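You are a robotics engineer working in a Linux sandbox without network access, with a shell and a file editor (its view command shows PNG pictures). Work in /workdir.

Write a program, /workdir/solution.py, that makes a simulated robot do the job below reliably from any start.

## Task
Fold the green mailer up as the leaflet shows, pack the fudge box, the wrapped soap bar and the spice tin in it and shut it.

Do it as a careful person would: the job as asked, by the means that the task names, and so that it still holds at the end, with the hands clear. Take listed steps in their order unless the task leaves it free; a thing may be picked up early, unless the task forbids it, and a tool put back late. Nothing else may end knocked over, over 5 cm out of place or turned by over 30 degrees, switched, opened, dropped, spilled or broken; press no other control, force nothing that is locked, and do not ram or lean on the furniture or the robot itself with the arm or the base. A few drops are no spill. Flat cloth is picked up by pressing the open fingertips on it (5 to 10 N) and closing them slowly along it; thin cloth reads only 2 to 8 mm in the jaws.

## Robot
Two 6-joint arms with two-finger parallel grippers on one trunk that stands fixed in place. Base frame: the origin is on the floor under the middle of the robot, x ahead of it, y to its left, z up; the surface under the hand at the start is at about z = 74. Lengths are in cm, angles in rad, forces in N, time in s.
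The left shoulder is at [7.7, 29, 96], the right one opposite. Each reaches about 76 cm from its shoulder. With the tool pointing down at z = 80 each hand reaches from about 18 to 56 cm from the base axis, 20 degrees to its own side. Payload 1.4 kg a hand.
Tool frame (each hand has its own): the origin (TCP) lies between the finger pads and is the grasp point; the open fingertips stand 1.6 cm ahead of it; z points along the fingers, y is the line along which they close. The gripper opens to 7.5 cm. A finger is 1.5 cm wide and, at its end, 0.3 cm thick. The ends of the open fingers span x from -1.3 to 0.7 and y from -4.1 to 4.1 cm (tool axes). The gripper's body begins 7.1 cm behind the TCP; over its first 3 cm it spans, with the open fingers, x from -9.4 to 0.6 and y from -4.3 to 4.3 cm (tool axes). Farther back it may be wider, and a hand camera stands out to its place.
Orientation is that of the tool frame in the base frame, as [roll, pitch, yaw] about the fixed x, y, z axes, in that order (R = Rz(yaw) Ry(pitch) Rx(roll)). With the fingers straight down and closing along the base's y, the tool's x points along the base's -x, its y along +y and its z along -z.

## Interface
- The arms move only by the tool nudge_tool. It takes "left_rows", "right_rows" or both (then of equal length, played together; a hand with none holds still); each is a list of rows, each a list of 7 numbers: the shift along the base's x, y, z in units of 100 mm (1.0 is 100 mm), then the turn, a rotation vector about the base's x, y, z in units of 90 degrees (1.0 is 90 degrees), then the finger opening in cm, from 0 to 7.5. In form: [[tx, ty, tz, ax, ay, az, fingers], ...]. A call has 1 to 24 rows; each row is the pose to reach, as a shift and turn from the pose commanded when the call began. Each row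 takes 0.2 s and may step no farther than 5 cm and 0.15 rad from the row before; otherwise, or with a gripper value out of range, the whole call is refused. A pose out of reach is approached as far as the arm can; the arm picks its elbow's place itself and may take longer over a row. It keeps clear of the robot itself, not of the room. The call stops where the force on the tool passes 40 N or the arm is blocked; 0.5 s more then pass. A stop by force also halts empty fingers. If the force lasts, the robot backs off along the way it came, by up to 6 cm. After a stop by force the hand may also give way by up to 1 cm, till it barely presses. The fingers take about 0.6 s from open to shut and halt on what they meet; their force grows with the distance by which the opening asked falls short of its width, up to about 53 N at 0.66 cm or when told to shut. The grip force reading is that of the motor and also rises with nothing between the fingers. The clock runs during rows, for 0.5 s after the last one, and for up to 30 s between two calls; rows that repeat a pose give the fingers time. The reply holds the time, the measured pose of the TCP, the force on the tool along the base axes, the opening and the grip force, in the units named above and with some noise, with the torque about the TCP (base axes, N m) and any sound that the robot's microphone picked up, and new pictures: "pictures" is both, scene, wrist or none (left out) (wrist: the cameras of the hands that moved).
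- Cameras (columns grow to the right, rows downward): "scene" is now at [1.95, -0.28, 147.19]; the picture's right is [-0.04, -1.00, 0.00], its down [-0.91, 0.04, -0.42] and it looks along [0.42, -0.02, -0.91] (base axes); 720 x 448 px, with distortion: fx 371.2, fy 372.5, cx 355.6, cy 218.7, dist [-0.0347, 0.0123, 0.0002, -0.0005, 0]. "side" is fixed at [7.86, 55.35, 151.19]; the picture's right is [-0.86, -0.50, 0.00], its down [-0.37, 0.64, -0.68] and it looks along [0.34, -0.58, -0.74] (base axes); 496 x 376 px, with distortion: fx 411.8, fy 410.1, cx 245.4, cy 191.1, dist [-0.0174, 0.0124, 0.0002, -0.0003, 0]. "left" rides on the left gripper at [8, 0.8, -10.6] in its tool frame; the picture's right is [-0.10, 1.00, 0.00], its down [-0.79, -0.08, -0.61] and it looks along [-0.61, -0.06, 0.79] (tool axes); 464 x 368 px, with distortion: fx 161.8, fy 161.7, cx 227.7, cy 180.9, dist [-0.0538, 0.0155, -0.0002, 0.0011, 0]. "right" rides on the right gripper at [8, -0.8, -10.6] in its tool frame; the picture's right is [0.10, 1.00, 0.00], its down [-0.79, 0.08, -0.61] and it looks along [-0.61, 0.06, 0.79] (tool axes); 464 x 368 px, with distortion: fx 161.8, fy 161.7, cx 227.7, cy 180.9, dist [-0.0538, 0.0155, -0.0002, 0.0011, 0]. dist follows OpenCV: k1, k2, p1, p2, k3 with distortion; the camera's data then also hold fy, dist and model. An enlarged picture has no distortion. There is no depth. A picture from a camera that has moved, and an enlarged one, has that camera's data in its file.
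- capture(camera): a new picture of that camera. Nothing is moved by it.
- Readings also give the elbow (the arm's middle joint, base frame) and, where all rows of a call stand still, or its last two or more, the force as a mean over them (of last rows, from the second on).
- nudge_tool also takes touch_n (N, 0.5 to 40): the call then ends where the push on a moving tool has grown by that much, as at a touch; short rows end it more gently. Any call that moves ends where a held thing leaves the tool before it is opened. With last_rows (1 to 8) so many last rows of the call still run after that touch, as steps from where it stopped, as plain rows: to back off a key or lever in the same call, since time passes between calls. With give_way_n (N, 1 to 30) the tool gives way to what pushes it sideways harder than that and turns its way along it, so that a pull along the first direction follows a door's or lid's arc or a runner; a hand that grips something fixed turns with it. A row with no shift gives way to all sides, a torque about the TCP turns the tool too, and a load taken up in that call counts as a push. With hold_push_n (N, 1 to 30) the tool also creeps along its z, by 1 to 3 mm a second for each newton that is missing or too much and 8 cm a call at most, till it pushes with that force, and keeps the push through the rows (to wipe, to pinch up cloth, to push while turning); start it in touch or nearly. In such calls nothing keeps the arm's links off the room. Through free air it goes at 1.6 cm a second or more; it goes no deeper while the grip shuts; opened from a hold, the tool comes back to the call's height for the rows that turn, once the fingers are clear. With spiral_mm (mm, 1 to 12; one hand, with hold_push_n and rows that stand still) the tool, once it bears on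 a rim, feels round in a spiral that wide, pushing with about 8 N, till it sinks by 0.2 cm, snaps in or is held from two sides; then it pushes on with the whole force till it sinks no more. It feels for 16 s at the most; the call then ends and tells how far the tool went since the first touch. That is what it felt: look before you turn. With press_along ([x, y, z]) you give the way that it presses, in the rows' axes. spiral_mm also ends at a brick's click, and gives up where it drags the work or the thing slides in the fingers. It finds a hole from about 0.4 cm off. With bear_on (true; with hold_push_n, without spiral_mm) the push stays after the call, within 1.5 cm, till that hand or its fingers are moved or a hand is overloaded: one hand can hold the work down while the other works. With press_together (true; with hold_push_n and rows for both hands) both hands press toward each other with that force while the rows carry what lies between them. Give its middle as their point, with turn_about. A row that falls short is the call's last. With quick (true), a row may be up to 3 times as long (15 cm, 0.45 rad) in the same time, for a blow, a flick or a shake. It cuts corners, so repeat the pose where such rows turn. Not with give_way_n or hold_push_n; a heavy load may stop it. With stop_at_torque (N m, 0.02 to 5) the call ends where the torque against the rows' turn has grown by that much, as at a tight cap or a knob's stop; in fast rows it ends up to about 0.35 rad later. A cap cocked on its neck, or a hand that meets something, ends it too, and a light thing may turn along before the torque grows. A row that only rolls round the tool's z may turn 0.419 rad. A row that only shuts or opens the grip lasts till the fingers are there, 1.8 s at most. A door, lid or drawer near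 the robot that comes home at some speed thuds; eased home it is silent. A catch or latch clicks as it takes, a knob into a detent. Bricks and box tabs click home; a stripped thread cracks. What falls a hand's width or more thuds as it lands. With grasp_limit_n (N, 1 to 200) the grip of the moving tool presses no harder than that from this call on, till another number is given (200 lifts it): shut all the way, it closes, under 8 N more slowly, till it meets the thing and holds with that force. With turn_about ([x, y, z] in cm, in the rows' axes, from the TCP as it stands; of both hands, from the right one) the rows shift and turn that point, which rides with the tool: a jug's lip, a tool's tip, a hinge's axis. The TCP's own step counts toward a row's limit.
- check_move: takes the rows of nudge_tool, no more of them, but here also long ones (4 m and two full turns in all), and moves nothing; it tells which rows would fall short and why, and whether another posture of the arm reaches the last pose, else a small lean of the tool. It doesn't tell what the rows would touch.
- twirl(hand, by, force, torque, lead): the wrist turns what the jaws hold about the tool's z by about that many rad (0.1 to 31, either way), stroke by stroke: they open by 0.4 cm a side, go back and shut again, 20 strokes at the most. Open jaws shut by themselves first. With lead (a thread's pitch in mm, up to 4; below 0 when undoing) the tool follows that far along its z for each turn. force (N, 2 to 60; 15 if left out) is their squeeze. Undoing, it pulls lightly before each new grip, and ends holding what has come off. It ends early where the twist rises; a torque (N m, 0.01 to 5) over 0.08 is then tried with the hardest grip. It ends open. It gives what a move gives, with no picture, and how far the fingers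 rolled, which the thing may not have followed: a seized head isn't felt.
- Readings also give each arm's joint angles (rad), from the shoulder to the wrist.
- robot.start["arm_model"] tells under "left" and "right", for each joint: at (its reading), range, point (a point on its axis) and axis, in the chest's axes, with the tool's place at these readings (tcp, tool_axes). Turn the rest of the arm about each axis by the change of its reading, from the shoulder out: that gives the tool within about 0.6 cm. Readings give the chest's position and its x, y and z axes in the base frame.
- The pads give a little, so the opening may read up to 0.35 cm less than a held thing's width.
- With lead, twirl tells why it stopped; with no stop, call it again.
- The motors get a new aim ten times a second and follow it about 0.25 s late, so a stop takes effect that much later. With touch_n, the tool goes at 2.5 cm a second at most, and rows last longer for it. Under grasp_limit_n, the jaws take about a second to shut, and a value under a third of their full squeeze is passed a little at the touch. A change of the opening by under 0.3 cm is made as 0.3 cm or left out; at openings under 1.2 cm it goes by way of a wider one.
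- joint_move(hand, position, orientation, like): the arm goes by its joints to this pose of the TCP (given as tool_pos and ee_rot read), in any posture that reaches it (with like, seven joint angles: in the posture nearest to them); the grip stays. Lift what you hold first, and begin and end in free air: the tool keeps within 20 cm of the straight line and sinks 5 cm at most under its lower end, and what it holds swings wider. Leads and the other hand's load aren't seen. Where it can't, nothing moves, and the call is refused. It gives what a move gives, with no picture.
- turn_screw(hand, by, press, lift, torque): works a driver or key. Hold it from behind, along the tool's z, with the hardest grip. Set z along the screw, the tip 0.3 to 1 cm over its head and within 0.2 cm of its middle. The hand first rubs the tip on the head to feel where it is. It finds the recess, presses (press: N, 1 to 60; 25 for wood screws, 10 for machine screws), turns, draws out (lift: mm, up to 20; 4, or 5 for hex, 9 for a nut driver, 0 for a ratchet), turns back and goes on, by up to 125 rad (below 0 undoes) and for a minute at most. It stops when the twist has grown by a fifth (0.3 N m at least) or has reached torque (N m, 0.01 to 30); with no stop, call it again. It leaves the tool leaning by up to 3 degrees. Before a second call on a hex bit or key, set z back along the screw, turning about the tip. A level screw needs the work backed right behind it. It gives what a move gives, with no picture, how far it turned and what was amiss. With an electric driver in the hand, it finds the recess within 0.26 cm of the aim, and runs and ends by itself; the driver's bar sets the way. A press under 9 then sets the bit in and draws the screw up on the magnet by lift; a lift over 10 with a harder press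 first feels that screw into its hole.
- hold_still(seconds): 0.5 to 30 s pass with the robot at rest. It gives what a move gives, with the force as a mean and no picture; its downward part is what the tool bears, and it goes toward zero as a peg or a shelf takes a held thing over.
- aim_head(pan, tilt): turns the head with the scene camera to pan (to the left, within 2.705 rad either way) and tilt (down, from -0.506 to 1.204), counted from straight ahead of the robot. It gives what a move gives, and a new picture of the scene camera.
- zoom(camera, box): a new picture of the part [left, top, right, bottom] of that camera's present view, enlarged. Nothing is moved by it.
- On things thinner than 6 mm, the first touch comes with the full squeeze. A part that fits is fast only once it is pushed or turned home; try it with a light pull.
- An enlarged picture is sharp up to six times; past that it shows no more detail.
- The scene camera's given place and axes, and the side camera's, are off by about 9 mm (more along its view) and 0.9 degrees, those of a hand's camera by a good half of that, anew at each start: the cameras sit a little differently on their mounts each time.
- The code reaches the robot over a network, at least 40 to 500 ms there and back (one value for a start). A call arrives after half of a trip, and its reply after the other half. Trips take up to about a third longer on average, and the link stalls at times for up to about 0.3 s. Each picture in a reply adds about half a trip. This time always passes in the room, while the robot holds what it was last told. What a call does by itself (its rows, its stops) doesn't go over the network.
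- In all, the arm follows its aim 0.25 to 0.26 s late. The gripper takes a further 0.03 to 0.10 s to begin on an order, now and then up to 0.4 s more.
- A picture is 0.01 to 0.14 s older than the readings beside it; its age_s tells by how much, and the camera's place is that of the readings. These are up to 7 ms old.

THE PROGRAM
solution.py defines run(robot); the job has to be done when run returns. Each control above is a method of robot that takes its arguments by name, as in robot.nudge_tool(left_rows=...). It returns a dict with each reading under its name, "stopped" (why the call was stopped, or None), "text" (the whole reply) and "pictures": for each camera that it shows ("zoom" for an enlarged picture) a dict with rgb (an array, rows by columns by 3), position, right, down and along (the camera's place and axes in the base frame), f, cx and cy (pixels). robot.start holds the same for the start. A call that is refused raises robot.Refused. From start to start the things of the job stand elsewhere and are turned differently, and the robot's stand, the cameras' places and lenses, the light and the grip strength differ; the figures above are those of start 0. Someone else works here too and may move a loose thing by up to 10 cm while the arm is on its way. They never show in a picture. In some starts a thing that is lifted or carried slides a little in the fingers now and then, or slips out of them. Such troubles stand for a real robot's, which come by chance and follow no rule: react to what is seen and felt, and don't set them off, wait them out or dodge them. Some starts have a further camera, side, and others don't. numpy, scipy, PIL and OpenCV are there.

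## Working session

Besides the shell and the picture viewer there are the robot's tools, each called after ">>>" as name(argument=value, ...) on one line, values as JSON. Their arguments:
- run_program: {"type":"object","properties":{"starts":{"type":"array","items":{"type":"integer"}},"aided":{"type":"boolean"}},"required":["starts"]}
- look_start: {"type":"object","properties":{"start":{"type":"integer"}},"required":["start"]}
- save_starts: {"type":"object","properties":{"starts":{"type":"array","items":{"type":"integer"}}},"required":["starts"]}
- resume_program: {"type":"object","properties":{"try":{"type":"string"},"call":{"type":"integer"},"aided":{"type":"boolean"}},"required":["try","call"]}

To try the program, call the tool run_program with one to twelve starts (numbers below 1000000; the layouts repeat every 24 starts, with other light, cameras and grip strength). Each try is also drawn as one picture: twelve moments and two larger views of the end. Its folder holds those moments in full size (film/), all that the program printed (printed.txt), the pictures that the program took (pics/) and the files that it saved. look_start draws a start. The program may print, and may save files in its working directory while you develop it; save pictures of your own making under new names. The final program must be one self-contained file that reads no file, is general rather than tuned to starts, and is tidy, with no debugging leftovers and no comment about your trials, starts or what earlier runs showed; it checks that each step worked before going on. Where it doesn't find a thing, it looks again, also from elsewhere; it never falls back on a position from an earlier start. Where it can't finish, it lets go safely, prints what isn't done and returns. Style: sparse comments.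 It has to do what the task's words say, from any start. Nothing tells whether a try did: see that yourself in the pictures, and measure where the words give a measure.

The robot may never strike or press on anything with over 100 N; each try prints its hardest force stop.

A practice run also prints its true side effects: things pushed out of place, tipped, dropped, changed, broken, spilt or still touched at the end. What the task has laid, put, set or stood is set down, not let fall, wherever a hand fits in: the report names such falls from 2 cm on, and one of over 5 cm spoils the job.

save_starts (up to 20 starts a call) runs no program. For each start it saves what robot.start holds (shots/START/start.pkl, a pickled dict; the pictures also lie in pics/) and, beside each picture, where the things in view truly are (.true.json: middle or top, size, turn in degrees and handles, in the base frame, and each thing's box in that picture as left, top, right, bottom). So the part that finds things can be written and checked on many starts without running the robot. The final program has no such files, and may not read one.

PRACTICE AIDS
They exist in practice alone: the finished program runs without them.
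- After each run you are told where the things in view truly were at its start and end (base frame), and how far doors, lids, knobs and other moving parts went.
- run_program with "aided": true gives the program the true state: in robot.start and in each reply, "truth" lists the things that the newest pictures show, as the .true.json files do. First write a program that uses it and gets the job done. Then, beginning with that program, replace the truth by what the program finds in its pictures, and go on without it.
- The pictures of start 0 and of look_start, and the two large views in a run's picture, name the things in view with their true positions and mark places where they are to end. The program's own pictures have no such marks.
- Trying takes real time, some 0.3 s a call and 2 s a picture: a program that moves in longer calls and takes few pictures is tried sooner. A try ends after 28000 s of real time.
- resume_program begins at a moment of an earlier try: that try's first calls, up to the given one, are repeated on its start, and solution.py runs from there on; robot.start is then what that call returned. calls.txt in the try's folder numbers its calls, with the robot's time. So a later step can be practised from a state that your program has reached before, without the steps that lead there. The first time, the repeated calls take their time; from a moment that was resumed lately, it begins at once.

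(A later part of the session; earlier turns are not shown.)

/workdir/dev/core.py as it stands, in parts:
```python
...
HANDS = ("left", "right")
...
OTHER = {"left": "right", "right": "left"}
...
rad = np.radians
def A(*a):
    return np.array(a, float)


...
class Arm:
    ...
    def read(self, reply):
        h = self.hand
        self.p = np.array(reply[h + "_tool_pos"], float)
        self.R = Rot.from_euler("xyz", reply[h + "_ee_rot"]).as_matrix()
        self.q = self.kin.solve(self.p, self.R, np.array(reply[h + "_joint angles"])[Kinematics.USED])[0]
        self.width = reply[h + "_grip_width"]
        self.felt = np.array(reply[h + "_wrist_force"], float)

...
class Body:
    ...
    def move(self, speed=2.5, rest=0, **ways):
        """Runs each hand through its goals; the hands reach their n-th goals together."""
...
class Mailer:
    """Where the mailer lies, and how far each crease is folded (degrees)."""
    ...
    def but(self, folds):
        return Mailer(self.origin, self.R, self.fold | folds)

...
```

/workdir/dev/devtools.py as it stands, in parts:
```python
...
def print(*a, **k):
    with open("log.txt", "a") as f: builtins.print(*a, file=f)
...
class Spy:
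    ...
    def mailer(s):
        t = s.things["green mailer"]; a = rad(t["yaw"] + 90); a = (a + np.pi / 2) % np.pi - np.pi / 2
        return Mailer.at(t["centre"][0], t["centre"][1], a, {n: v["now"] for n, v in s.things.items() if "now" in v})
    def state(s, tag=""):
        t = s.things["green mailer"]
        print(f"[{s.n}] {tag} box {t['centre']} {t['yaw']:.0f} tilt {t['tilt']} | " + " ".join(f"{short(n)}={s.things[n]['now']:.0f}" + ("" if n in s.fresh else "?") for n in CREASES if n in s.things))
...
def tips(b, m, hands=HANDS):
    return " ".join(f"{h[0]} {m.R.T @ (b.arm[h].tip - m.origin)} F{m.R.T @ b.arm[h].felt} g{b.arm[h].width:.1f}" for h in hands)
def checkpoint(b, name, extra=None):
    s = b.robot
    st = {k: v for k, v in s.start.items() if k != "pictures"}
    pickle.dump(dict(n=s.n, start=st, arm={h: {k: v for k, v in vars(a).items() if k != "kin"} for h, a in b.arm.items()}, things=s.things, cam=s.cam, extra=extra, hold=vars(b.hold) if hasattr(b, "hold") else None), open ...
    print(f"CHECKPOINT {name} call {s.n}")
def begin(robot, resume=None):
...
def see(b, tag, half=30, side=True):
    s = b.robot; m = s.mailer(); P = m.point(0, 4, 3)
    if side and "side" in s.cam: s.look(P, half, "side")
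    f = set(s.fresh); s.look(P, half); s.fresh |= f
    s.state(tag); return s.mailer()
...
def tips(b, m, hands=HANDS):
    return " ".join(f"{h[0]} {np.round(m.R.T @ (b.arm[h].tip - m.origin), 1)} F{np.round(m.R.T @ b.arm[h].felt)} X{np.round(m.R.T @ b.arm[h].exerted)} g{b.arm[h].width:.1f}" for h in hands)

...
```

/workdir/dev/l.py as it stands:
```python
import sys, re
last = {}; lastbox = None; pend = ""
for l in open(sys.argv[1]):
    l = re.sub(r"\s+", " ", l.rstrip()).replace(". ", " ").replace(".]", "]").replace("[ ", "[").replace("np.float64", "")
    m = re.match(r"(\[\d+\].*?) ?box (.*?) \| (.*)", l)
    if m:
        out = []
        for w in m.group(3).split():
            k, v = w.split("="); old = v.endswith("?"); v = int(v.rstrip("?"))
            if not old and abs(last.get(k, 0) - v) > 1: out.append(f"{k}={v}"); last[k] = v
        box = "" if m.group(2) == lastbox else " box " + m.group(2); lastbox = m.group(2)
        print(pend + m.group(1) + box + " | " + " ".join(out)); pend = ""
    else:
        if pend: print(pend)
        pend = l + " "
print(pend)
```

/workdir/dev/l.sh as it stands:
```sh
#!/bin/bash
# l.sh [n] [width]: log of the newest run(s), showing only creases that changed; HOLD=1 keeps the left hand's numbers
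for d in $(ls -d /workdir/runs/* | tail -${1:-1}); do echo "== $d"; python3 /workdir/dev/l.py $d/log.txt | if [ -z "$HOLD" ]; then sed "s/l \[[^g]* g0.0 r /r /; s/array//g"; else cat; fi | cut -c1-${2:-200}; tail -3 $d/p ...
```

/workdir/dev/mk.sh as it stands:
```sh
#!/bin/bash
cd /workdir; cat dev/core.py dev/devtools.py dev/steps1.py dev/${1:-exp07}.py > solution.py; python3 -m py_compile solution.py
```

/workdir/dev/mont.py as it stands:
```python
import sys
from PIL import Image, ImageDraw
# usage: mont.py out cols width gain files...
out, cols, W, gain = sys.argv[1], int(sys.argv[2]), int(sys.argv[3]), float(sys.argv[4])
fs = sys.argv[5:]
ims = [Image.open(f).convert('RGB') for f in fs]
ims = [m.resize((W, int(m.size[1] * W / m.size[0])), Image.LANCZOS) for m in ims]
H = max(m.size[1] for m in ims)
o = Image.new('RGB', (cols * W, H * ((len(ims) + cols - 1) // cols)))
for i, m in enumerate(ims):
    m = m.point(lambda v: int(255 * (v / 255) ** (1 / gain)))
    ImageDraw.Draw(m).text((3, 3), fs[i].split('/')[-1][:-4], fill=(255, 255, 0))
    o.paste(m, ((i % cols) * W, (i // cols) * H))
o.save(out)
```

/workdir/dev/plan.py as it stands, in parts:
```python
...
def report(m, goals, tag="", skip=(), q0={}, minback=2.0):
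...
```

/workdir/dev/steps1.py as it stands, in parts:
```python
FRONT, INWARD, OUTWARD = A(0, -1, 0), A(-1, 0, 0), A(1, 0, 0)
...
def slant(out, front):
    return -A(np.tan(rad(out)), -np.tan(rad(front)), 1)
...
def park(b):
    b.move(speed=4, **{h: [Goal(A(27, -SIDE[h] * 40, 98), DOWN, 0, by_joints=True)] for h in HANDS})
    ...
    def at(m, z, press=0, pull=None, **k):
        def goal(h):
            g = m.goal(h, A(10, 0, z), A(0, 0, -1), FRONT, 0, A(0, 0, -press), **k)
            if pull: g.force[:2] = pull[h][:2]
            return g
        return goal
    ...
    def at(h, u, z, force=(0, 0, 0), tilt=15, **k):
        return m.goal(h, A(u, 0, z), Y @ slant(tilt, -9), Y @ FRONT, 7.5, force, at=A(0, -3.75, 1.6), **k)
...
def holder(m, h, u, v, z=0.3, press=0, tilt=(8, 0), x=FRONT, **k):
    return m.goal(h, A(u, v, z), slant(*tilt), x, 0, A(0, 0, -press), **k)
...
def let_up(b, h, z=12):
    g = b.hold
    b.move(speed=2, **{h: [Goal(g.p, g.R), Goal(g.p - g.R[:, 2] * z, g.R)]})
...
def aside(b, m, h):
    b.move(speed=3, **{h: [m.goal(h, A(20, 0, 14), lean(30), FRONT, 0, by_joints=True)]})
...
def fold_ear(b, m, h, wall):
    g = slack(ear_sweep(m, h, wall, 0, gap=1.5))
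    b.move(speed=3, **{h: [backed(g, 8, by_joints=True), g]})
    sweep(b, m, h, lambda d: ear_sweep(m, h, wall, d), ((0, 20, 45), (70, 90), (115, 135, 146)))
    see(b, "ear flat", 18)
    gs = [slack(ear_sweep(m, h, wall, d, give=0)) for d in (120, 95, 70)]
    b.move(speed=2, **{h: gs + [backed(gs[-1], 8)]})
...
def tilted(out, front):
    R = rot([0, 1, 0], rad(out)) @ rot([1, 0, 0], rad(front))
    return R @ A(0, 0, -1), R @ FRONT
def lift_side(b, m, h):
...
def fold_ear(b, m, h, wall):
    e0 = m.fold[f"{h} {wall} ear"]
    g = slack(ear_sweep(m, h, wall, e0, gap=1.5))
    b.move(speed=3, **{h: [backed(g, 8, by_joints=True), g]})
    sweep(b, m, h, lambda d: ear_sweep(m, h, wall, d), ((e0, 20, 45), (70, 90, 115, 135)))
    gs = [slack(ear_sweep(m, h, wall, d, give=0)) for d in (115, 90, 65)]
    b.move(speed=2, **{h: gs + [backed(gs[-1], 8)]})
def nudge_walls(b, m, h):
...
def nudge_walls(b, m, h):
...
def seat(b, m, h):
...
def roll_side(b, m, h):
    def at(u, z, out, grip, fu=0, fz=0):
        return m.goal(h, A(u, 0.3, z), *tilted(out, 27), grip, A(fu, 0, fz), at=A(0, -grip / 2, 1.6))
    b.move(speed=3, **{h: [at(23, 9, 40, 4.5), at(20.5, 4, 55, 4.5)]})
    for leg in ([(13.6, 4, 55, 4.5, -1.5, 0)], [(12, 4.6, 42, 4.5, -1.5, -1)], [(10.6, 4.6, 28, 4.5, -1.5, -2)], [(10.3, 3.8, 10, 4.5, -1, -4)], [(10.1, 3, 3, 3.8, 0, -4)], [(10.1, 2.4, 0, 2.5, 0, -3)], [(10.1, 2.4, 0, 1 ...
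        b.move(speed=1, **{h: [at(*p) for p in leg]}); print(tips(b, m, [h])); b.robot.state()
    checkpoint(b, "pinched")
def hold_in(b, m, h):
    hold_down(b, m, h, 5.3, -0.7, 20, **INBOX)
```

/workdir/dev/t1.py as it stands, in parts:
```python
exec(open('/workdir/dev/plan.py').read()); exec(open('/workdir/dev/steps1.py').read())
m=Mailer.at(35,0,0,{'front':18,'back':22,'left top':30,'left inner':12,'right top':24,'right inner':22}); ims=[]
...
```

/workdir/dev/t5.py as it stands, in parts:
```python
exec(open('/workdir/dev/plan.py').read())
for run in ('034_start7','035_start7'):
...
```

View /workdir/runs/053_start7/film.png

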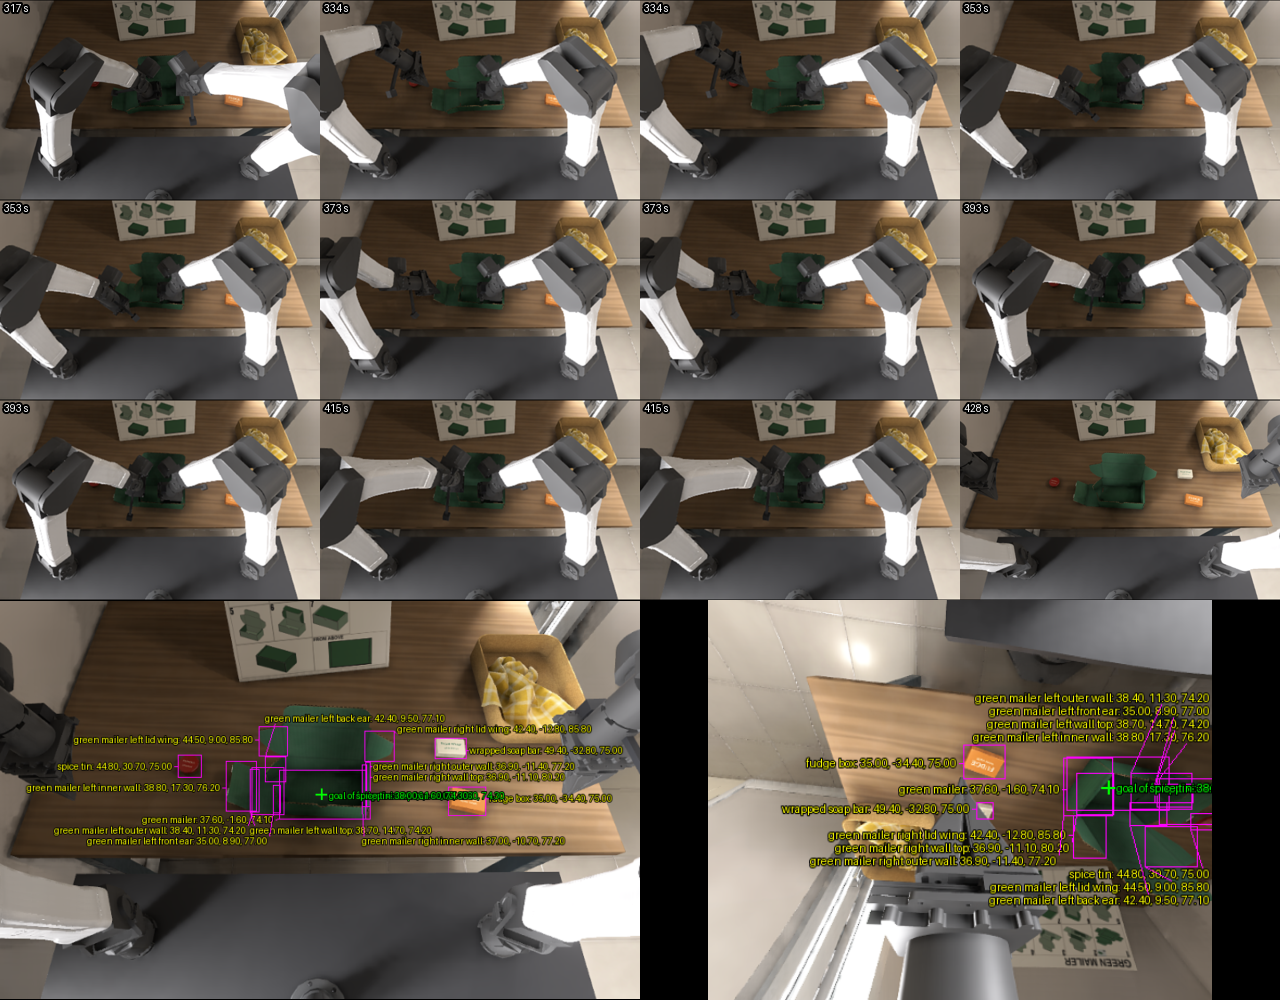

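```bash
cd /workdir; cat >> dev/steps1.py <<'EOF'
def swap(b, m, h):
    """Hand h takes over the holding."""
    aside(b, m, h); let_up(b, OTHER[h]); aside(b, m, OTHER[h]); hold_in(b, m, h)
    return see(b, "held", side=False)
EOF
cat > dev/exp07.py <<'EOF'

def run(robot):
    b, s, _ = begin(robot, ("047_start7", "ears"))
    m = swap(b, s.mailer(), "right")
    fold_ear(b, m, "left", "back"); m = see(b, "ear", 18, side=False)
    fold_ear(b, m, "left", "front"); m = see(b, "ears", 18, side=False); checkpoint(b, "ears")
    nudge_walls(b, m, "left"); m = see(b, "nudged", 18, side=False)
    lift_side(b, m, "left"); checkpoint(b, "lifted"); roll_side(b, m, "left"); seat(b, m, "left"); checkpoint(b, "left")
    m = swap(b, s.mailer(), "left")
    lift_side(b, m, "right"); roll_side(b, m, "right"); seat(b, m, "right")
    aside(b, m, "right"); let_up(b, "left"); aside(b, m, "left"); park(b)
    m = see(b, "sides", 18); checkpoint(b, "sides")
EOF
dev/mk.sh
```

```text
(no output)
```

>>> resume_program(try="047_start7", call=111, aided=true)

```text
start 7: the program crashed; ended at 348 s after 51 calls; force stops 1, the hardest at 40 N; side effects: gift box is still touched; gift box left inner is still touched; gift box front is still touched; picture: runs/054_start7/film.png
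truly, at the start (base frame, cm): green mailer middle [36.7, -3.3, 74.1], turned -53.0 degrees; fudge box middle [35.0, -34.4, 75.0], turned -104.0 degrees; green mailer inside top [37.0, -3.1, 74.3], turned -53.0 degrees; wrapped soap bar middle [49.4, -33.0, 75.0], turned -94.0 degrees; spice tin middle [44.8, 30.7, 75.0], turned -104.0 degrees; green mailer right front ear middle [37.0, -18.1, 74.1], turned to -0.0 degrees (shut 90.0, open 0.0); green mailer front wall middle [29.7, -8.5, 74.1], turned to 0.0 degrees (shut 90.0, open 0.0); green mailer right outer wall middle [44.4, -13.7, 74.1], turned to -0.0 degrees (shut 90.0, open 0.0); green mailer right wall top middle [46.4, -16.4, 74.1], turned to 0.0 degrees (shut 90.0, open 0.0); green mailer left outer wall middle [28.9, 7.0, 74.1], turned to -0.0 degrees (shut 90.0, open 0.0); green mailer left wall top middle [26.9, 9.7, 74.1], turned to 0.0 degrees (shut 90.0, open 0.0); green mailer right inner wall middle [48.4, -19.1, 74.1], turned to 0.0 degrees (shut 90.0, open 0.0); green mailer left front ear middle [22.6, 1.2, 74.1], turned to -0.0 degrees (shut 90.0, open 0.0); green mailer left inner wall middle [24.9, 12.4, 74.1], turned to 0.0 degrees (shut 90.0, open 0.0); green mailer left back ear middle [36.3, 11.4, 74.1], turned to 0.0 degrees (shut 90.0, open 0.0); green mailer back wall middle [43.6, 1.9, 74.1], turned to -0.0 degrees (shut 90.0, open 0.0)
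truly, at the end (base frame, cm): green mailer middle [39.2, -0.8, 74.2], turned -89.0 degrees; fudge box middle [35.0, -34.4, 75.0], turned -104.0 degrees; green mailer inside top [39.6, -0.8, 74.3], turned -89.0 degrees; wrapped soap bar middle [49.4, -33.0, 75.0], turned -94.0 degrees; spice tin middle [44.5, 30.5, 75.0], turned -109.0 degrees; green mailer left outer wall middle [39.1, 9.1, 77.2], turned to 90.1 degrees (shut 90.0, open 0.0); green mailer left inner wall middle [39.1, 8.0, 77.7], turned to 118.0 degrees (shut 90.0, open 0.0); green mailer left front ear middle [35.5, 8.7, 77.4], turned to 89.7 degrees (shut 90.0, open 0.0); green mailer left wall top middle [39.1, 8.8, 80.5], turned to 52.6 degrees (shut 90.0, open 0.0); green mailer right front ear middle [35.8, -10.3, 77.4], turned to 89.6 degrees (shut 90.0, open 0.0); green mailer left back ear middle [42.7, 8.8, 77.4], turned to 89.6 degrees (shut 90.0, open 0.0); green mailer right back ear middle [43.0, -10.4, 77.4], turned to 84.8 degrees (shut 90.0, open 0.0); green mailer front wall middle [33.2, -0.8, 77.1], turned to 82.2 degrees (shut 90.0, open 0.0); green mailer right outer wall middle [39.4, -13.7, 74.2], turned to -0.1 degrees (shut 90.0, open 0.0); green mailer back wall middle [45.4, -0.7, 77.2], turned to 81.1 degrees (shut 90.0, open 0.0); green mailer right wall top middle [39.5, -17.0, 74.2], turned to 0.7 degrees (shut 90.0, open 0.0)
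truly, parts that move: green mailer right front ear turns from 90 (shut) to 0 (open) degrees: -0 at the start, -13.3 to 172 on the way, 89.6 at the end; green mailer front wall turns from 90 (shut) to 0 (open) degrees: 0 at the start, 0 to 92.4 on the way, 82.2 at the end; green mailer right outer wall turns from 90 (shut) to 0 (open) degrees: -0 at the start, -2.5 to -0 on the way, -0.1 at the end; green mailer right wall top turns from 90 (shut) to 0 (open) degrees: 0 at the start, 0 to 0.8 on the way, 0.7 at the end; green mailer left outer wall turns from 90 (shut) to 0 (open) degrees: -0 at the start, -1.5 to 90.4 on the way, 90.1 at the end; green mailer left wall top turns from 90 (shut) to 0 (open) degrees: 0 at the start, -2.3 to 58.4 on the way, 52.6 at the end; green mailer right inner wall turns from 90 (shut) to 0 (open) degrees: 0 at the start, 0 to 39.5 on the way, 39.4 at the end; green mailer left front ear turns from 90 (shut) to 0 (open) degrees: -0 at the start, -13.3 to 172 on the way, 89.7 at the end
Traceback (most recent call last):
  File "solution.py", line 767, in run
    lift_side(b, m, "left"); checkpoint(b, "lifted"); roll_side(b, m, "left"); seat(b, m, "left"); checkpoint(b, "left")
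                                                                               ~~~~^^^^^^^^^^^^^^
  File "solution.py", line 742, in seat
    b.move(speed=1, rest=4, **{h: [at(3.2, 1.4, 49, grip, fz)]}); show()
    ~~~~~~^^^^^^^^^^^^^^^^^^^^^^^^^^^^^^^^^^^^^^^^^^^^^^^^^^^^^^
  File "solution.py", line 195, in move
    return self.send({h: r + r[-1:] * rest for h, r in rows.items()}, **options)
           ~~~~~~~~~^^^^^^^^^^^^^^^^^^^^^^^^^^^^^^^^^^^^^^^^^^^^^^^^^^^^^^^^^^^^
  File "solution.py", line 421, in _strict
    see(b, "ABORT"); raise RuntimeError("stopped")
                     ^^^^^^^^^^^^^^^^^^^^^^^^^^^^^
RuntimeError: stopped
```

```bash
cd /workdir; dev/l.sh 1 400 | sed -E 's/[lr] \[[^g]* g0.0 ([lr] |\[)/\1/; s/F\[[^]]*\] //g' | cut -c1-170
```

```text
== /workdir/runs/054_start7
[118] held box [36.7, -0.6, 74.1] -85 tilt 0 | front=69 back=69 lid=-2 LI=37 RI=40 RFE=90 RBE=85 RW=10
(-13.9, 20, 45, 70) gain 0.9 [120] box [36.9, -0.8, 74.1] -87 tilt 0 | back=72 LFE=-13 LBE=67
(90, 115, 135) gain 1.7 [121] | back=70 LBE=113
(150, 162) gain 1.1 [122] | back=58 LBE=147
[124] ear | LBE=76
(-13.2, 20, 45, 70) gain 0.9 [126] | front=79 LFE=58
(90, 115, 135) gain 1.2 [127] | front=76 LFE=138
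(150, 162) gain 1.1 [128] | front=59 LFE=172
[130] ears | front=70 LFE=90
CHECKPOINT ears call 130 
[132] | front=92
l [-11.3 3.1 9.3] X[-1 -4 2] g7.5 [136] box [36.9, -0.8, 74.1] -86 tilt 0 | front=87 back=91 lid=-4 LW=13
[139] nudged | back=80 lid=-1 LW=1
l [-18.7 -0.4 1.9] X[2 1 -1] g0.2 [141] | LT=3 LI=44
l [-9.3 -0.1 10.4] X[2 2 -4] g0.2 [142] box [37.1, -0.8, 74.1] -87 tilt 0 | back=75 LO=90 LT=-2 LI=3 LBE=90
l [-16.1 -0.3 13.2] X[0 1 -2] g4.6 [143] | LO=43 LT=1 LI=25
CHECKPOINT lifted call 143 
l [-12 0.4 6.1] X[-0 -1 0] g4.6 [145] | back=73 LO=77 LT=3 LI=30 LBE=85
l [-9.7 0.4 6.7] X[1 0 -2] g4.6 [146] | LO=90 LT=5 LI=40 LBE=90
l [-8.2 0.3 6 ] X[1 0 -2] g4.6 [147] | LT=14 LI=74
l [-7.6 0.1 4.1] X[-0 -0 -2] g4.3 [148] | LO=88 LT=11 LI=114
l [-7.8 0.1 3.5] X[0 2 -7] g3.7 [149] | LO=90 LT=16 LI=120
l [-8 0.1 3.4] X[0 3 -10] g3.0 [150] | LT=23
l [-8.5 0.3 3.5] X[0 3 -9] g2.4 [151] | LT=33
CHECKPOINT pinched call 151 
palm [-8.9 -4.8 8.9] l [-8.4 2 3.5] X[2 14 -16] g1.9 r [5.7 -0.3 0.1] X[-1 0 -18] g0.0 32.7 [153] box [38.1, -1.0, 74.1] -92 tilt 0 | back=76 LT=44 LI=117
palm [-9 -4.7 8.8] l [-8.5 2.2 3.5] X[2 13 -14] g1.6 r [5.7 -0.2 0.1] X[-1 -0 -18] g0.0 37.7 [154] box [38.3, -1.1, 74.1] -92 tilt 0 | LT=47 LI=119
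palm [-8.9 -4.4 8.2] l [-8.6 2.7 3.2] X[3 16 -25] g1.4 r [5.8 0 0.1] X[-2 -0 -18] g0.0 26.2 [155] box [38.6, -1.1, 74.1] -94 tilt 0 | LT=52
palm [-9 -4.5 7.7] l [-8.7 2.6 2.7] X[2 13 -28] g1.4 r [5.8 0 0.1] X[-2 -0 -18] g0.0 18.2 [156] | back=79 LT=55 LI=117
 >>[157] stopped in row 6 (left hand): the held thing left the tool; the commanded pose is now the measured one 
palm [-9.1 -4.2 6.5] l [-8.9 2.8 1.5] X[-1 2 -22] g0.9 r [5.6 0.3 0.3] X[-2 -0 -19] g0.0 56.2 [158] box [38.7, -1.1, 74.2] -93 tilt 0 | back=81 LT=58 LI=122
palm [-9.1 -4.2 6.5] l [-8.9 2.9 1.5] X[-1 2 -22] g0.9 r [5.6 0.4 0.3] X[-2 -1 -19] g0.0 33.9 [159] box [38.8, -1.1, 74.2] -93 tilt 0 | 
 >>[160] stopped in row 2 (left hand): the force on the tool passed its limit at 40 N (the readings are from after the stop); the commanded pose is now the measured one [

    see(b, "ABORT"); raise RuntimeError("stopped")
                     ^^^^^^^^^^^^^^^^^^^^^^^^^^^^^
RuntimeError: stopped
```

```bash
cd /workdir
cat > dev/t3.py <<'EOF'
exec(open('/workdir/dev/plan.py').read()); exec(open('/workdir/dev/steps1.py').read())
F={'front':86,'back':95,'lid':10,'left inner':40,'right inner':40}|{f'{h} {w} ear':85 for h in HANDS for w in ('front','back')}
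m=Mailer.at(37,0,0,F)
for v,t in ((-0.7,4),(-1,10),(-0.5,14)):
    report(m,{'right':holder(m,'right',5.3,v,tilt=(18,t),x=OUTWARD)},f'hold {v} {t}')
H=holder(m,'right',5.3,-0.7,tilt=(18,10),x=OUTWARD)
for w,l in ((60,0),(70,0),(85,0),(95,10)):
    k=m.but({'back':w,'lid':l}); a=rad(w); c=rad(w+l)
    top=A(5.5,5.65+6.1*np.cos(a)+14*np.cos(c),6.1*np.sin(a)+14*np.sin(c))
    for out,fr in ((20,10),(35,10),(35,25),(50,10)):
        report(k,{'left':k.goal('left',top,slant(out,fr),OUTWARD,7.5,at=A(0,3.75,1.6)),'right':H},f'{w} {out} {fr} {top}',skip=('flap',))
m=m.but({'back':87,'lid':0})
for t in (15,22,27,33):
    report(m,{'left':m.goal('left',A(9.5,0,0.3),*tilted(0,t),FRONT if 0 else 3),'right':H},f'clamp {t}',skip=('left front ear','left back ear','base','left outer'))
EOF
python3 dev/t3.py
```

```text
hold -0.7 4 | r ik0.0 j2:1.09 tab6.3 x30..41 flap:-0.8,lid:-0.1
hold -1 10 | r ik0.0 j2:0.97 tab6.0 x27..40 lid:1.1,front:1.1
hold -0.5 14 | r ik0.0 j2:0.93 tab5.8 x26..39 front:0.8,right front ear:1.2
60 20 10 [ 5.5  15.7  17.41] | l ik0.9 j2:0.07 tab23.0 x99..61 lid:4.3,left wing:5.1 | r ik0.0 j2:0.98 tab6.0 x28..40 front:1.2,right front ear:1.4 | hands 13.8
60 35 10 [ 5.5  15.7  17.41] | l ik0.0 j2:0.29 tab21.9 x99..62 lid:3.9,left wing:4.6 | r ik0.0 j2:0.98 tab6.0 x28..40 front:1.2,right front ear:1.4 | hands 14.5
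60 35 25 [ 5.5  15.7  17.41] | l ik0.0 j2:0.86 tab21.3 x99..60 lid:3.6,left wing:4.3 | r ik0.0 j2:0.98 tab6.0 x28..40 front:1.2,right front ear:1.4 | hands 12.3
60 50 10 [ 5.5  15.7  17.41] | l ik0.0 j2:0.57 tab18.0 x55..62 lid:3.3,left wing:4.0 | r ik0.0 j2:0.98 tab6.0 x28..40 front:1.2,right front ear:1.4 | hands 14.6
70 20 10 [ 5.5  12.52 18.89] | l ik0.0 j2:0.18 tab24.5 x99..58 lid:4.5,left wing:5.3 | r ik0.0 j2:0.98 tab6.0 x28..40 front:1.2,right front ear:1.4 | hands 11.6
70 35 10 [ 5.5  12.52 18.89] | l ik0.0 j3:0.53 tab23.4 x99..58 lid:4.0,left wing:4.8 | r ik0.0 j2:0.98 tab6.0 x28..40 front:1.2,right front ear:1.4 | hands 12.1
70 35 25 [ 5.5  12.52 18.89] | l ik0.0 j5:0.91 tab22.8 x99..57 lid:3.8,left wing:4.6 | r ik0.0 j2:0.98 tab6.0 x28..40 front:1.2,right front ear:1.4 | hands 10.5
70 50 10 [ 5.5  12.52 18.89] | l ik0.0 j3:0.76 tab19.5 x99..59 lid:3.5,left wing:4.2 | r ik0.0 j2:0.98 tab6.0 x28..40 front:1.2,right front ear:1.4 | hands 12.2
85 20 10 [ 5.5   7.4  20.02] | l ik0.0 j3:0.42 tab25.7 x99..53 lid:4.7,left wing:5.6 | r ik0.0 j2:0.98 tab6.0 x28..40 front:1.2,right front ear:1.4 | hands 7.9
85 35 10 [ 5.5   7.4  20.02] | l ik0.0 j3:0.65 tab24.5 x99..53 lid:4.3,left wing:5.0 | r ik0.0 j2:0.98 tab6.0 x28..40 front:1.2,right front ear:1.4 | hands 8.8
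85 35 25 [ 5.5   7.4  20.02] | l ik0.0 j5:0.96 tab24.0 x99..52 lid:4.1,left wing:4.9 | r ik0.0 j2:0.98 tab6.0 x28..40 front:1.2,right front ear:1.4 | hands 7.8
85 50 10 [ 5.5   7.4  20.02] | l ik0.0 j4:0.78 tab20.6 x99..54 lid:3.7,left wing:4.4 | r ik0.0 j2:0.98 tab6.0 x28..40 front:1.2,right front ear:1.4 | hands 9.0
95 20 10 [ 5.5   1.49 19.6 ] | l ik0.0 j3:0.57 tab25.2 x99..47 lid:4.8,left wing:5.7 | r ik0.0 j2:0.98 tab6.0 x28..40 lid:0.8,right wing:1.1 | hands 4.6
95 35 10 [ 5.5   1.49 19.6 ] | l ik0.0 j3:0.79 tab24.1 x99..47 lid:4.4,left wing:5.1 | r ik0.0 j2:0.98 tab6.0 x28..40 lid:0.8,right wing:1.1 | hands 6.8
95 35 25 [ 5.5   1.49 19.6 ] | l ik0.0 j5:1.03 tab23.5 x99..46 lid:4.4,left wing:5.2 | r ik0.0 j2:0.98 tab6.0 x28..40 lid:0.8,right wing:1.1 | hands 6.2
95 50 10 [ 5.5   1.49 19.6 ] | l ik0.0 j4:0.81 tab20.2 x99..48 lid:3.8,left wing:4.5 | r ik0.0 j2:0.98 tab6.0 x28..40 lid:0.8,right wing:1.1 | hands 7.0
clamp 15 | l ik0.0 j2:1.08 tab6.6 x23..44 left wing:-0.1,lid:-0.1 | r ik0.0 j2:0.98 tab6.0 x28..40 front:1.2,right front ear:1.4 | hands 3.3
clamp 22 | l ik0.0 j2:0.95 tab6.3 x22..43 left wing:0.4,lid:0.4 | r ik0.0 j2:0.98 tab6.0 x28..40 front:1.2,right front ear:1.4 | hands 3.3
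clamp 27 | l ik0.0 j2:0.87 tab6.0 x21..42 left wing:1.4,lid:1.4 | r ik0.0 j2:0.98 tab6.0 x28..40 front:1.2,right front ear:1.4 | hands 3.3
clamp 33 | l ik0.0 j2:0.77 tab4.5 x20..40 front:0.9,left wing:2.7 | r ik0.0 j2:0.98 tab6.0 x28..40 front:1.2,right front ear:1.4 | hands 3.3
```

```bash
cd /workdir; cat >> dev/steps1.py <<'EOF'
def astride(m, h, z, grip, press=0, v=0, **k):
    return m.goal(h, A(9.5, v - 0.5 * max(z - 0.3, 0), z), *tilted(0, 27), grip, A(0, 0, -press), **k)
def hold_astride(b, m, h):
    b.move(speed=3, **{h: [astride(m, h, 11, 4.5, by_joints=True), astride(m, h, 2, 4.5)]})
    b.hold = astride(m, h, 0.4, 4.5, 18)
    b.move(speed=1, **{h: [astride(m, h, 0.4, 4.5), b.hold]})
def clamp(b, m, h):
    b.move(speed=1, rest=3, **{h: [astride(m, h, 0.7, 4.5), astride(m, h, 0.7, 2), astride(m, h, 0.7, 1), astride(m, h, 0.7, 0)]})
    b.hold = astride(m, h, 0.4, 0, 15)
    b.move(speed=1, **{h: [b.hold]})
def nudge_walls(b, m, h):
    def front(v, z=4.5, f=0): return m.goal(h, A(6, v, z), slant(20, 10), FRONT, 0, A(0, f, 0))
    b.move(speed=3, **{h: [front(-10, 11), front(-10)]})
    b.move(speed=1.5, **{h: [front(-5.3, f=2)]}); print(tips(b, m)); b.robot.state()
    b.move(speed=2.5, **{h: [front(-8), front(-8, 11)]})
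    def top(w, up=0, off=0, f=0, **k):
        a = rad(w); r = 20.3 + up
        return m.goal(h, A(4.5, 5.65 + r * np.cos(a) + off, r * np.sin(a)), slant(30, 15), OUTWARD, 7.5, A(0, -f, 0), at=A(0, 0, 1.6), **k)
    w = m.fold["back"] + m.fold["lid"] * 0.7
    b.move(speed=3, **{h: [m.goal(h, A(16, -3, 24), slant(30, 15), OUTWARD, 7.5, by_joints=True), top(w, 5), top(w)]})
    b.move(speed=1.5, **{h: [top(85, off=-3.75, f=0.5), top(102, off=-3.75, f=1)]}); print(tips(b, m)); see(b, "pulled", 20)
    b.move(speed=2, **{h: [top(88), top(88, 5), m.goal(h, A(18, 0, 24), slant(30, 15), OUTWARD, 7.5)]})
EOF
cat > dev/exp07.py <<'EOF'

def run(robot):
    b, s, _ = begin(robot, ("054_start7", "ears"))
    m = s.mailer()
    aside(b, m, "left"); let_up(b, "right"); hold_astride(b, m, "right"); m = see(b, "astride", 20, side=False)
    nudge_walls(b, m, "left"); m = see(b, "nudged", 18, side=False)
    clamp(b, m, "right"); print(tips(b, m)); m = see(b, "clamped", 18); checkpoint(b, "clamped")
    lift_side(b, m, "left"); m = see(b, "lifted", 18, side=False); checkpoint(b, "lifted"); roll_side(b, m, "left"); seat(b, m, "left"); checkpoint(b, "left")
EOF
dev/mk.sh; cat > dev/s.sh <<'EOF'
#!/bin/bash
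/workdir/dev/l.sh ${1:-1} 400 | sed -E 's/F\[[^]]*\] //g' | cut -c1-${2:-180}
EOF
chmod +x dev/s.sh
```

```text
(no output)
```

>>> resume_program(try="054_start7", call=130, aided=true)

```text
start 7: the program ran to its end; ended at 384 s after 47 calls; force stops 0; side effects: gift box is still touched; gift box right front ear is still touched; gift box right back ear is still touched; picture: runs/055_start7/film.png
truly, at the start (base frame, cm): green mailer middle [36.7, -3.3, 74.1], turned -53.0 degrees; fudge box middle [35.0, -34.4, 75.0], turned -104.0 degrees; green mailer inside top [37.0, -3.1, 74.3], turned -53.0 degrees; wrapped soap bar middle [49.4, -33.0, 75.0], turned -94.0 degrees; spice tin middle [44.8, 30.7, 75.0], turned -104.0 degrees; green mailer right front ear middle [37.0, -18.1, 74.1], turned to -0.0 degrees (shut 90.0, open 0.0); green mailer front wall middle [29.7, -8.5, 74.1], turned to 0.0 degrees (shut 90.0, open 0.0); green mailer right outer wall middle [44.4, -13.7, 74.1], turned to -0.0 degrees (shut 90.0, open 0.0); green mailer right wall top middle [46.4, -16.4, 74.1], turned to 0.0 degrees (shut 90.0, open 0.0); green mailer left outer wall middle [28.9, 7.0, 74.1], turned to -0.0 degrees (shut 90.0, open 0.0); green mailer left wall top middle [26.9, 9.7, 74.1], turned to 0.0 degrees (shut 90.0, open 0.0); green mailer right inner wall middle [48.4, -19.1, 74.1], turned to 0.0 degrees (shut 90.0, open 0.0); green mailer left front ear middle [22.6, 1.2, 74.1], turned to -0.0 degrees (shut 90.0, open 0.0); green mailer left inner wall middle [24.9, 12.4, 74.1], turned to 0.0 degrees (shut 90.0, open 0.0); green mailer left back ear middle [36.3, 11.4, 74.1], turned to 0.0 degrees (shut 90.0, open 0.0);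 green mailer back wall middle [43.6, 1.9, 74.1], turned to -0.0 degrees (shut 90.0, open 0.0)
truly, at the end (base frame, cm): green mailer middle [36.5, 0.4, 74.3], turned -81.0 degrees; fudge box middle [35.0, -34.4, 75.0], turned -104.0 degrees; green mailer inside top [36.8, 0.4, 74.4], turned -81.0 degrees; wrapped soap bar middle [49.4, -33.0, 75.0], turned -94.0 degrees; spice tin middle [44.8, 30.7, 75.0], turned -104.0 degrees; green mailer right front ear middle [34.7, -9.5, 77.2], turned to 90.5 degrees (shut 90.0, open 0.0); green mailer right outer wall middle [38.4, -12.4, 74.1], turned to 0.8 degrees (shut 90.0, open 0.0); green mailer left inner wall middle [34.8, 11.1, 81.1], turned to 71.9 degrees (shut 90.0, open 0.0); green mailer right back ear middle [41.7, -9.0, 77.4], turned to 76.7 degrees (shut 90.0, open 0.0); green mailer left wall top middle [34.4, 13.8, 79.6], turned to 33.0 degrees (shut 90.0, open 0.0); green mailer right wall top middle [39.0, -15.7, 74.2], turned to 0.7 degrees (shut 90.0, open 0.0); green mailer left front ear middle [31.8, 9.2, 77.4], turned to 89.5 degrees (shut 90.0, open 0.0); green mailer left outer wall middle [34.6, 11.9, 76.8], turned to 51.6 degrees (shut 90.0, open 0.0); green mailer right inner wall middle [39.4, -18.3, 76.1], turned to 39.4 degrees (shut 90.0, open 0.0); green mailer left back ear middle [38.6, 10.7, 77.7], turned to 79.7 degrees (shut 90.0, open 0.0); green mailer left lid wing middle [42.1, 12.2, 85.9], turned to 0.9 degrees (shut 90.0, open 0.0)
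truly, parts that move: green mailer right front ear turns from 90 (shut) to 0 (open) degrees: -0 at the start, -0 to 99.4 on the way, 90.5 at the end; green mailer front wall turns from 90 (shut) to 0 (open) degrees: 0 at the start, 0 to 92.4 on the way, 87.3 at the end; green mailer right outer wall turns from 90 (shut) to 0 (open) degrees: -0 at the start, -2.5 to 0.8 on the way, 0.8 at the end; green mailer right wall top turns from 90 (shut) to 0 (open) degrees: 0 at the start, 0 to 0.8 on the way, 0.7 at the end; green mailer left outer wall turns from 90 (shut) to 0 (open) degrees: -0 at the start, -1.5 to 90.5 on the way, 51.6 at the end; green mailer left wall top turns from 90 (shut) to 0 (open) degrees: 0 at the start, -2.8 to 59.1 on the way, 33 at the end; green mailer right inner wall turns from 90 (shut) to 0 (open) degrees: 0 at the start, 0 to 39.5 on the way, 39.4 at the end; green mailer left front ear turns from 90 (shut) to 0 (open) degrees: -0 at the start, -13.2 to 172 on the way, 89.5 at the end
```

```bash
cd /workdir; dev/s.sh
```

```text
== /workdir/runs/055_start7
[136] astride box [36.9, -0.8, 74.1] -87 tilt 0 | front=70 back=58 LI=37 RI=40 RFE=90 RBE=85 RW=10
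r [9.5 -0.6 0.1] X[0 0 -17] g4.4 [138] | front=92 LFE=90 LBE=76
 >>[142] the right forearm leant on something, up to 6 N 
l [-4.9 -0.2 19.9] X[-1 -6 4] g7.5 r [9.2 -0.7 0.2] X[1 1 -18] g4.4 [144] pulled box [36.1, -0.5, 74.3] -81 tilt 1 | front=87 back=92 lid=3 flap=4
 >>[145] the right forearm leant on something, up to 6 N [146] nudged box [36.0, -0.5, 74.1] -81 tilt 0 | back=81 lid=1
l [-17.3 2.5 24.1] X[-0 1 -1] g7.5 r [9.4 -0.6 0.1] X[1 0 -14] g0.2 [150] clamped box [36.4, -0.3, 74.1] -85 tilt 0 | back=79 RFE=95 RBE=78
CHECKPOINT clamped call 150 
l [-18.7 -0.4 1.9] X[2 1 -1] g0.2 r [9.5 -0.3 0.1] X[0 0 -14] g0.2 [152] | LT=3 LI=44
l [-9.9 -0.3 10.4] X[3 2 -5] g0.2 r [9.5 -0.3 0.2] X[0 0 -14] g0.2 [153] box [36.6, -0.4, 74.1] -85 tilt 0 | back=75 LO=85 LT=-3 LI=10 LBE=88
l [-16.1 -0.4 13.1] X[-0 1 -1] g4.6 r [9.5 -0.3 0.2] X[0 0 -14] g0.2 [154] box [36.6, -0.3, 74.1] -85 tilt 0 | LO=40 LT=0 LI=31
[155] lifted | 
CHECKPOINT lifted call 155 
l [-12 0.1 6 ] X[-0 -0 0] g4.6 [157] | back=73 LO=75 LT=3 LI=38 LBE=84
l [-9.8 0.4 6.7] X[0 0 -2] g4.6 [158] | LO=84 LT=6 LI=55 LBE=87
l [-8.1 0.3 6 ] X[1 0 -2] g4.6 [159] | LO=90 LT=12 LI=75 LBE=91
l [-7.6 0.2 3.9] X[-1 -1 -1] g4.6 [160] | LI=115 LBE=89
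l [-7.7 0.1 3.7] X[0 2 -8] g3.6 [161] | LT=15 LI=121 LBE=91
l [-8.1 0.2 3.3] X[0 3 -10] g2.9 [162] | LT=27
l [-8.5 0.4 3.3] X[-0 3 -8] g2.3 [163] | LT=35 LI=119
CHECKPOINT pinched call 163 
palm [-8.8 -4.7 8.8] l [-8.4 2.1 3.3] X[1 12 -13] g1.8 r [9.7 -0.1 0.2] X[0 -1 -13] g0.2 28.8 [165] box [37.7, -0.6, 74.1] -90 tilt 0 | back=76 LT=47 LI=117 RFE=97
palm [-8.9 -4.5 8.6] l [-8.4 2.5 3.3] X[1 10 -11] g1.5 r [9.6 -0.1 0.2] X[0 -1 -13] g0.2 26.6 [166] box [37.9, -0.7, 74.1] -91 tilt 0 | LT=51
palm [-8.7 -4.2 8.1] l [-8.3 3 3.1] X[2 13 -22] g1.4 r [9.6 0 0.2] X[0 -1 -12] g0.2 21.7 [167] box [38.2, -0.8, 74.1] -92 tilt 0 | back=78 LT=54 RFE=99
palm [-8.7 -4.1 7.5] l [-8.3 3.1 2.6] X[1 8 -22] g1.3 r [9.5 0 0.2] X[1 -1 -12] g0.2 14.8 [168] | LT=57
 >>[169] stopped in row 5 (left hand): the held thing left the tool; the commanded pose is now the measured one 
palm [-8.8 -4.1 6.5] l [-8.5 3 1.4] X[-2 0 -19] g1.3 r [9.4 0.3 0.3] X[1 -1 -13] g0.2 10.9 [170] box [38.3, -0.8, 74.2] -92 tilt 0 | back=81 LT=54 LI=122
palm [-9 -4.1 6.5] l [-8.7 3 1.4] X[-1 1 -20] g1.0 r [9.4 0.3 0.4] X[1 -1 -13] g0.2 32.4 [171] | LT=58
palm [-9.2 -4.1 6.3] l [-8.9 3 1.1] X[-2 -1 -17] g1.3 r [9.4 0.6 0.4] X[1 -2 -12] g0.2 6.8 [172] box [38.4, -0.7, 74.2] -91 tilt 1 | 
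[174] seated | 
CHECKPOINT left call 177 
```

```bash
cd /workdir; ls runs/055_start7/pics/*.png | head -20; python3 dev/mont.py pics/m.png 3 520 1.9 $(ls runs/055_start7/pics/*_zoom.png | head -6)
```

```text
runs/055_start7/pics/172_zoom.png
runs/055_start7/pics/179_zoom.png
runs/055_start7/pics/187_zoom.png
runs/055_start7/pics/188_zoom.png
runs/055_start7/pics/190_zoom.png
runs/055_start7/pics/193_zoom.png
runs/055_start7/pics/194_zoom.png
runs/055_start7/pics/200_zoom.png
runs/055_start7/pics/220_zoom.png
runs/055_start7/pics/221_zoom.png
```

View /workdir/pics/m.png

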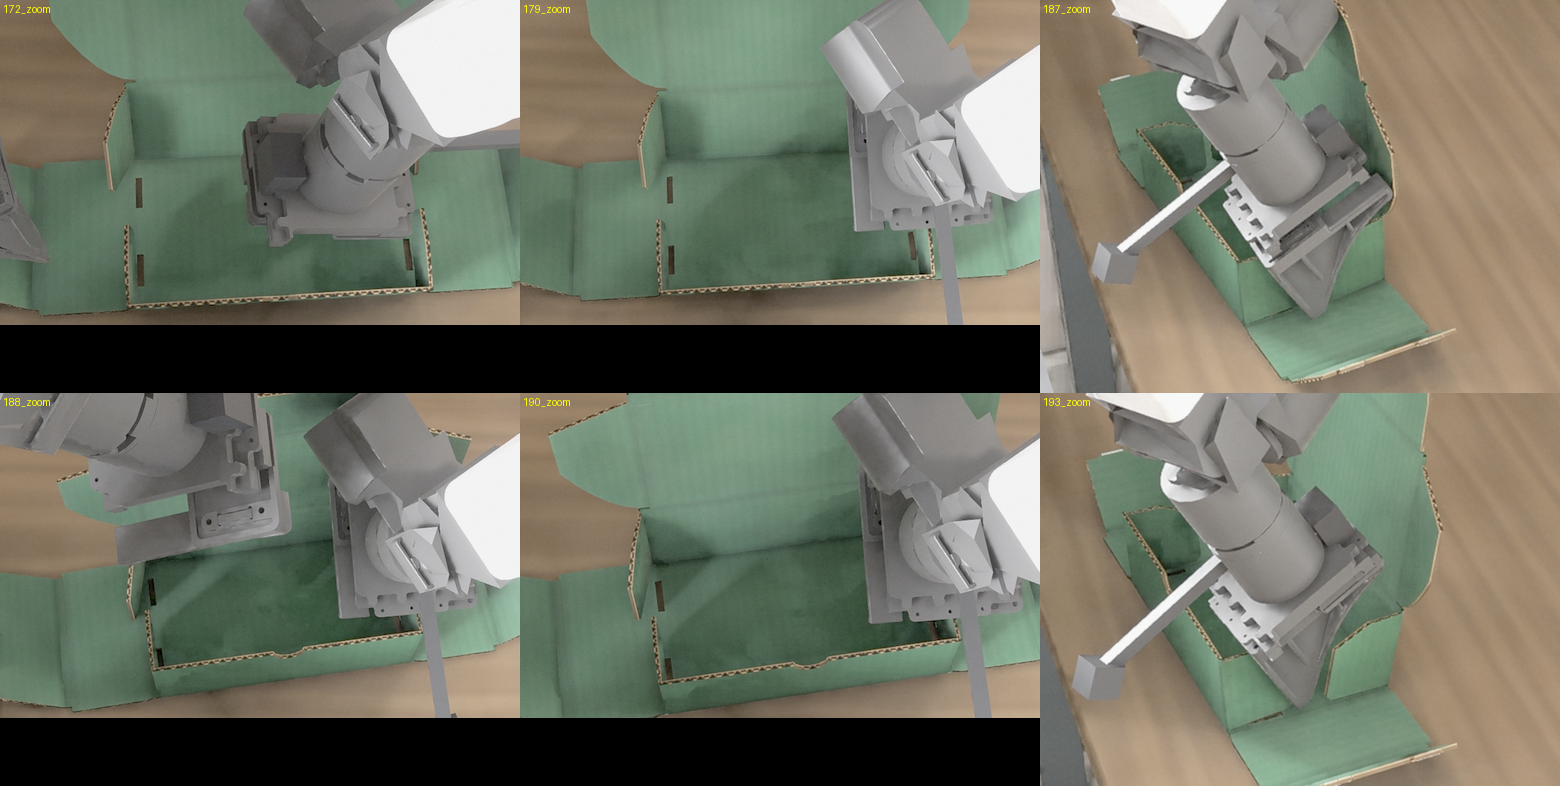

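```bash
cd /workdir
cat >> dev/steps1.py <<'EOF'
def ear_grip(m, h, wall, w, grip, press=0, u=9.7):
    s = 1 if wall == "back" else -1; a = rad(w)
    tilt = 40 - 0.7 * (92 - w) if wall == "back" else 18 + 0.7 * (92 - w)
    tcp = A(u, s * (5.65 + 2.6 * np.cos(a) - 3.7 * np.sin(a)), 0.15 + 2.6 * np.sin(a) + 3.7 * np.cos(a))
    return m.goal(h, tcp, *tilted(0, tilt), grip, A(0, 0, -press), at=A(0, 0, 0))
def set_wall(b, m, h, wall):
    w = np.clip(m.fold[wall], 55, 88)
    b.move(speed=1.5, **{h: [ear_grip(m, h, wall, w, 4, u=9.9)]})
    b.move(speed=1, rest=4, grasp_limit_n=15, **{h: [ear_grip(m, h, wall, w, 2), ear_grip(m, h, wall, w, 0)]}); print(tips(b, m, [h]), b.reply[h + "_gripper_force"]); b.robot.state()
    b.move(speed=1, rest=2, **{h: [ear_grip(m, h, wall, (w + 92) / 2, 0, 6), ear_grip(m, h, wall, 92, 0, 11)]}); print(tips(b, m, [h]), b.reply[h + "_gripper_force"]); b.robot.state()
def free_wall(b, m, h, wall):
    b.move(speed=1, rest=2, grasp_limit_n=200, **{h: [ear_grip(m, h, wall, 90, 0), ear_grip(m, h, wall, 90, 4)]})
def roll_at(m, h, u, z, out, grip, fu=0, fz=0):
    return m.goal(h, A(u, 0.3, z), *tilted(out, 27), grip, A(fu, 0, fz), at=A(0, -grip / 2, 1.6))
def roll_legs(b, m, h, legs):
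    for leg in legs:
        b.move(speed=1, **{h: [roll_at(m, h, *p) for p in leg]}); print(tips(b, m, [h])); b.robot.state()
def half_roll(b, m, h):
    b.move(speed=3, **{h: [roll_at(m, h, 23, 9, 40, 4.5), roll_at(m, h, 20.5, 4, 55, 4.5)]})
    roll_legs(b, m, h, ([(13.6, 4, 55, 4.5, -1.5, 0), (12, 4.6, 42, 4.5, -1.5, -1)], [(10.6, 4.6, 28, 4.5, -1.5, -2), (10.5, 4.6, 25, 4.5, -0.5, -2)]))
def full_roll(b, m, h):
    roll_legs(b, m, h, ([(10.3, 3.8, 10, 4.5, -1, -4)], [(10.1, 3, 3, 3.8, 0, -4)], [(10.1, 2.4, 0, 2.5, 0, -3)], [(10.1, 2.4, 0, 1.3, 0, -2)] * 3))
EOF
cat > dev/exp07.py <<'EOF'

def run(robot):
    b, s, _ = begin(robot, ("054_start7", "ears"))
    m = s.mailer()
    aside(b, m, "left"); let_up(b, "right"); s.state("up"); hold_astride(b, m, "right"); m = see(b, "astride", 20, side=False)
    lift_side(b, m, "left"); half_roll(b, m, "left"); m = see(b, "half", 18); checkpoint(b, "half")
    b.move(speed=1, right=[astride(m, "right", 0.5, 4.5), astride(m, "right", 2, 4.5)])
    set_wall(b, m, "right", "front"); free_wall(b, m, "right", "front"); m = see(b, "front set", 18, side=False)
    set_wall(b, m, "right", "back"); m = see(b, "back set", 18); checkpoint(b, "set")
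    full_roll(b, m, "left"); checkpoint(b, "pinched"); seat(b, m, "left"); checkpoint(b, "left")
EOF
dev/mk.sh
```

```text
(no output)
```

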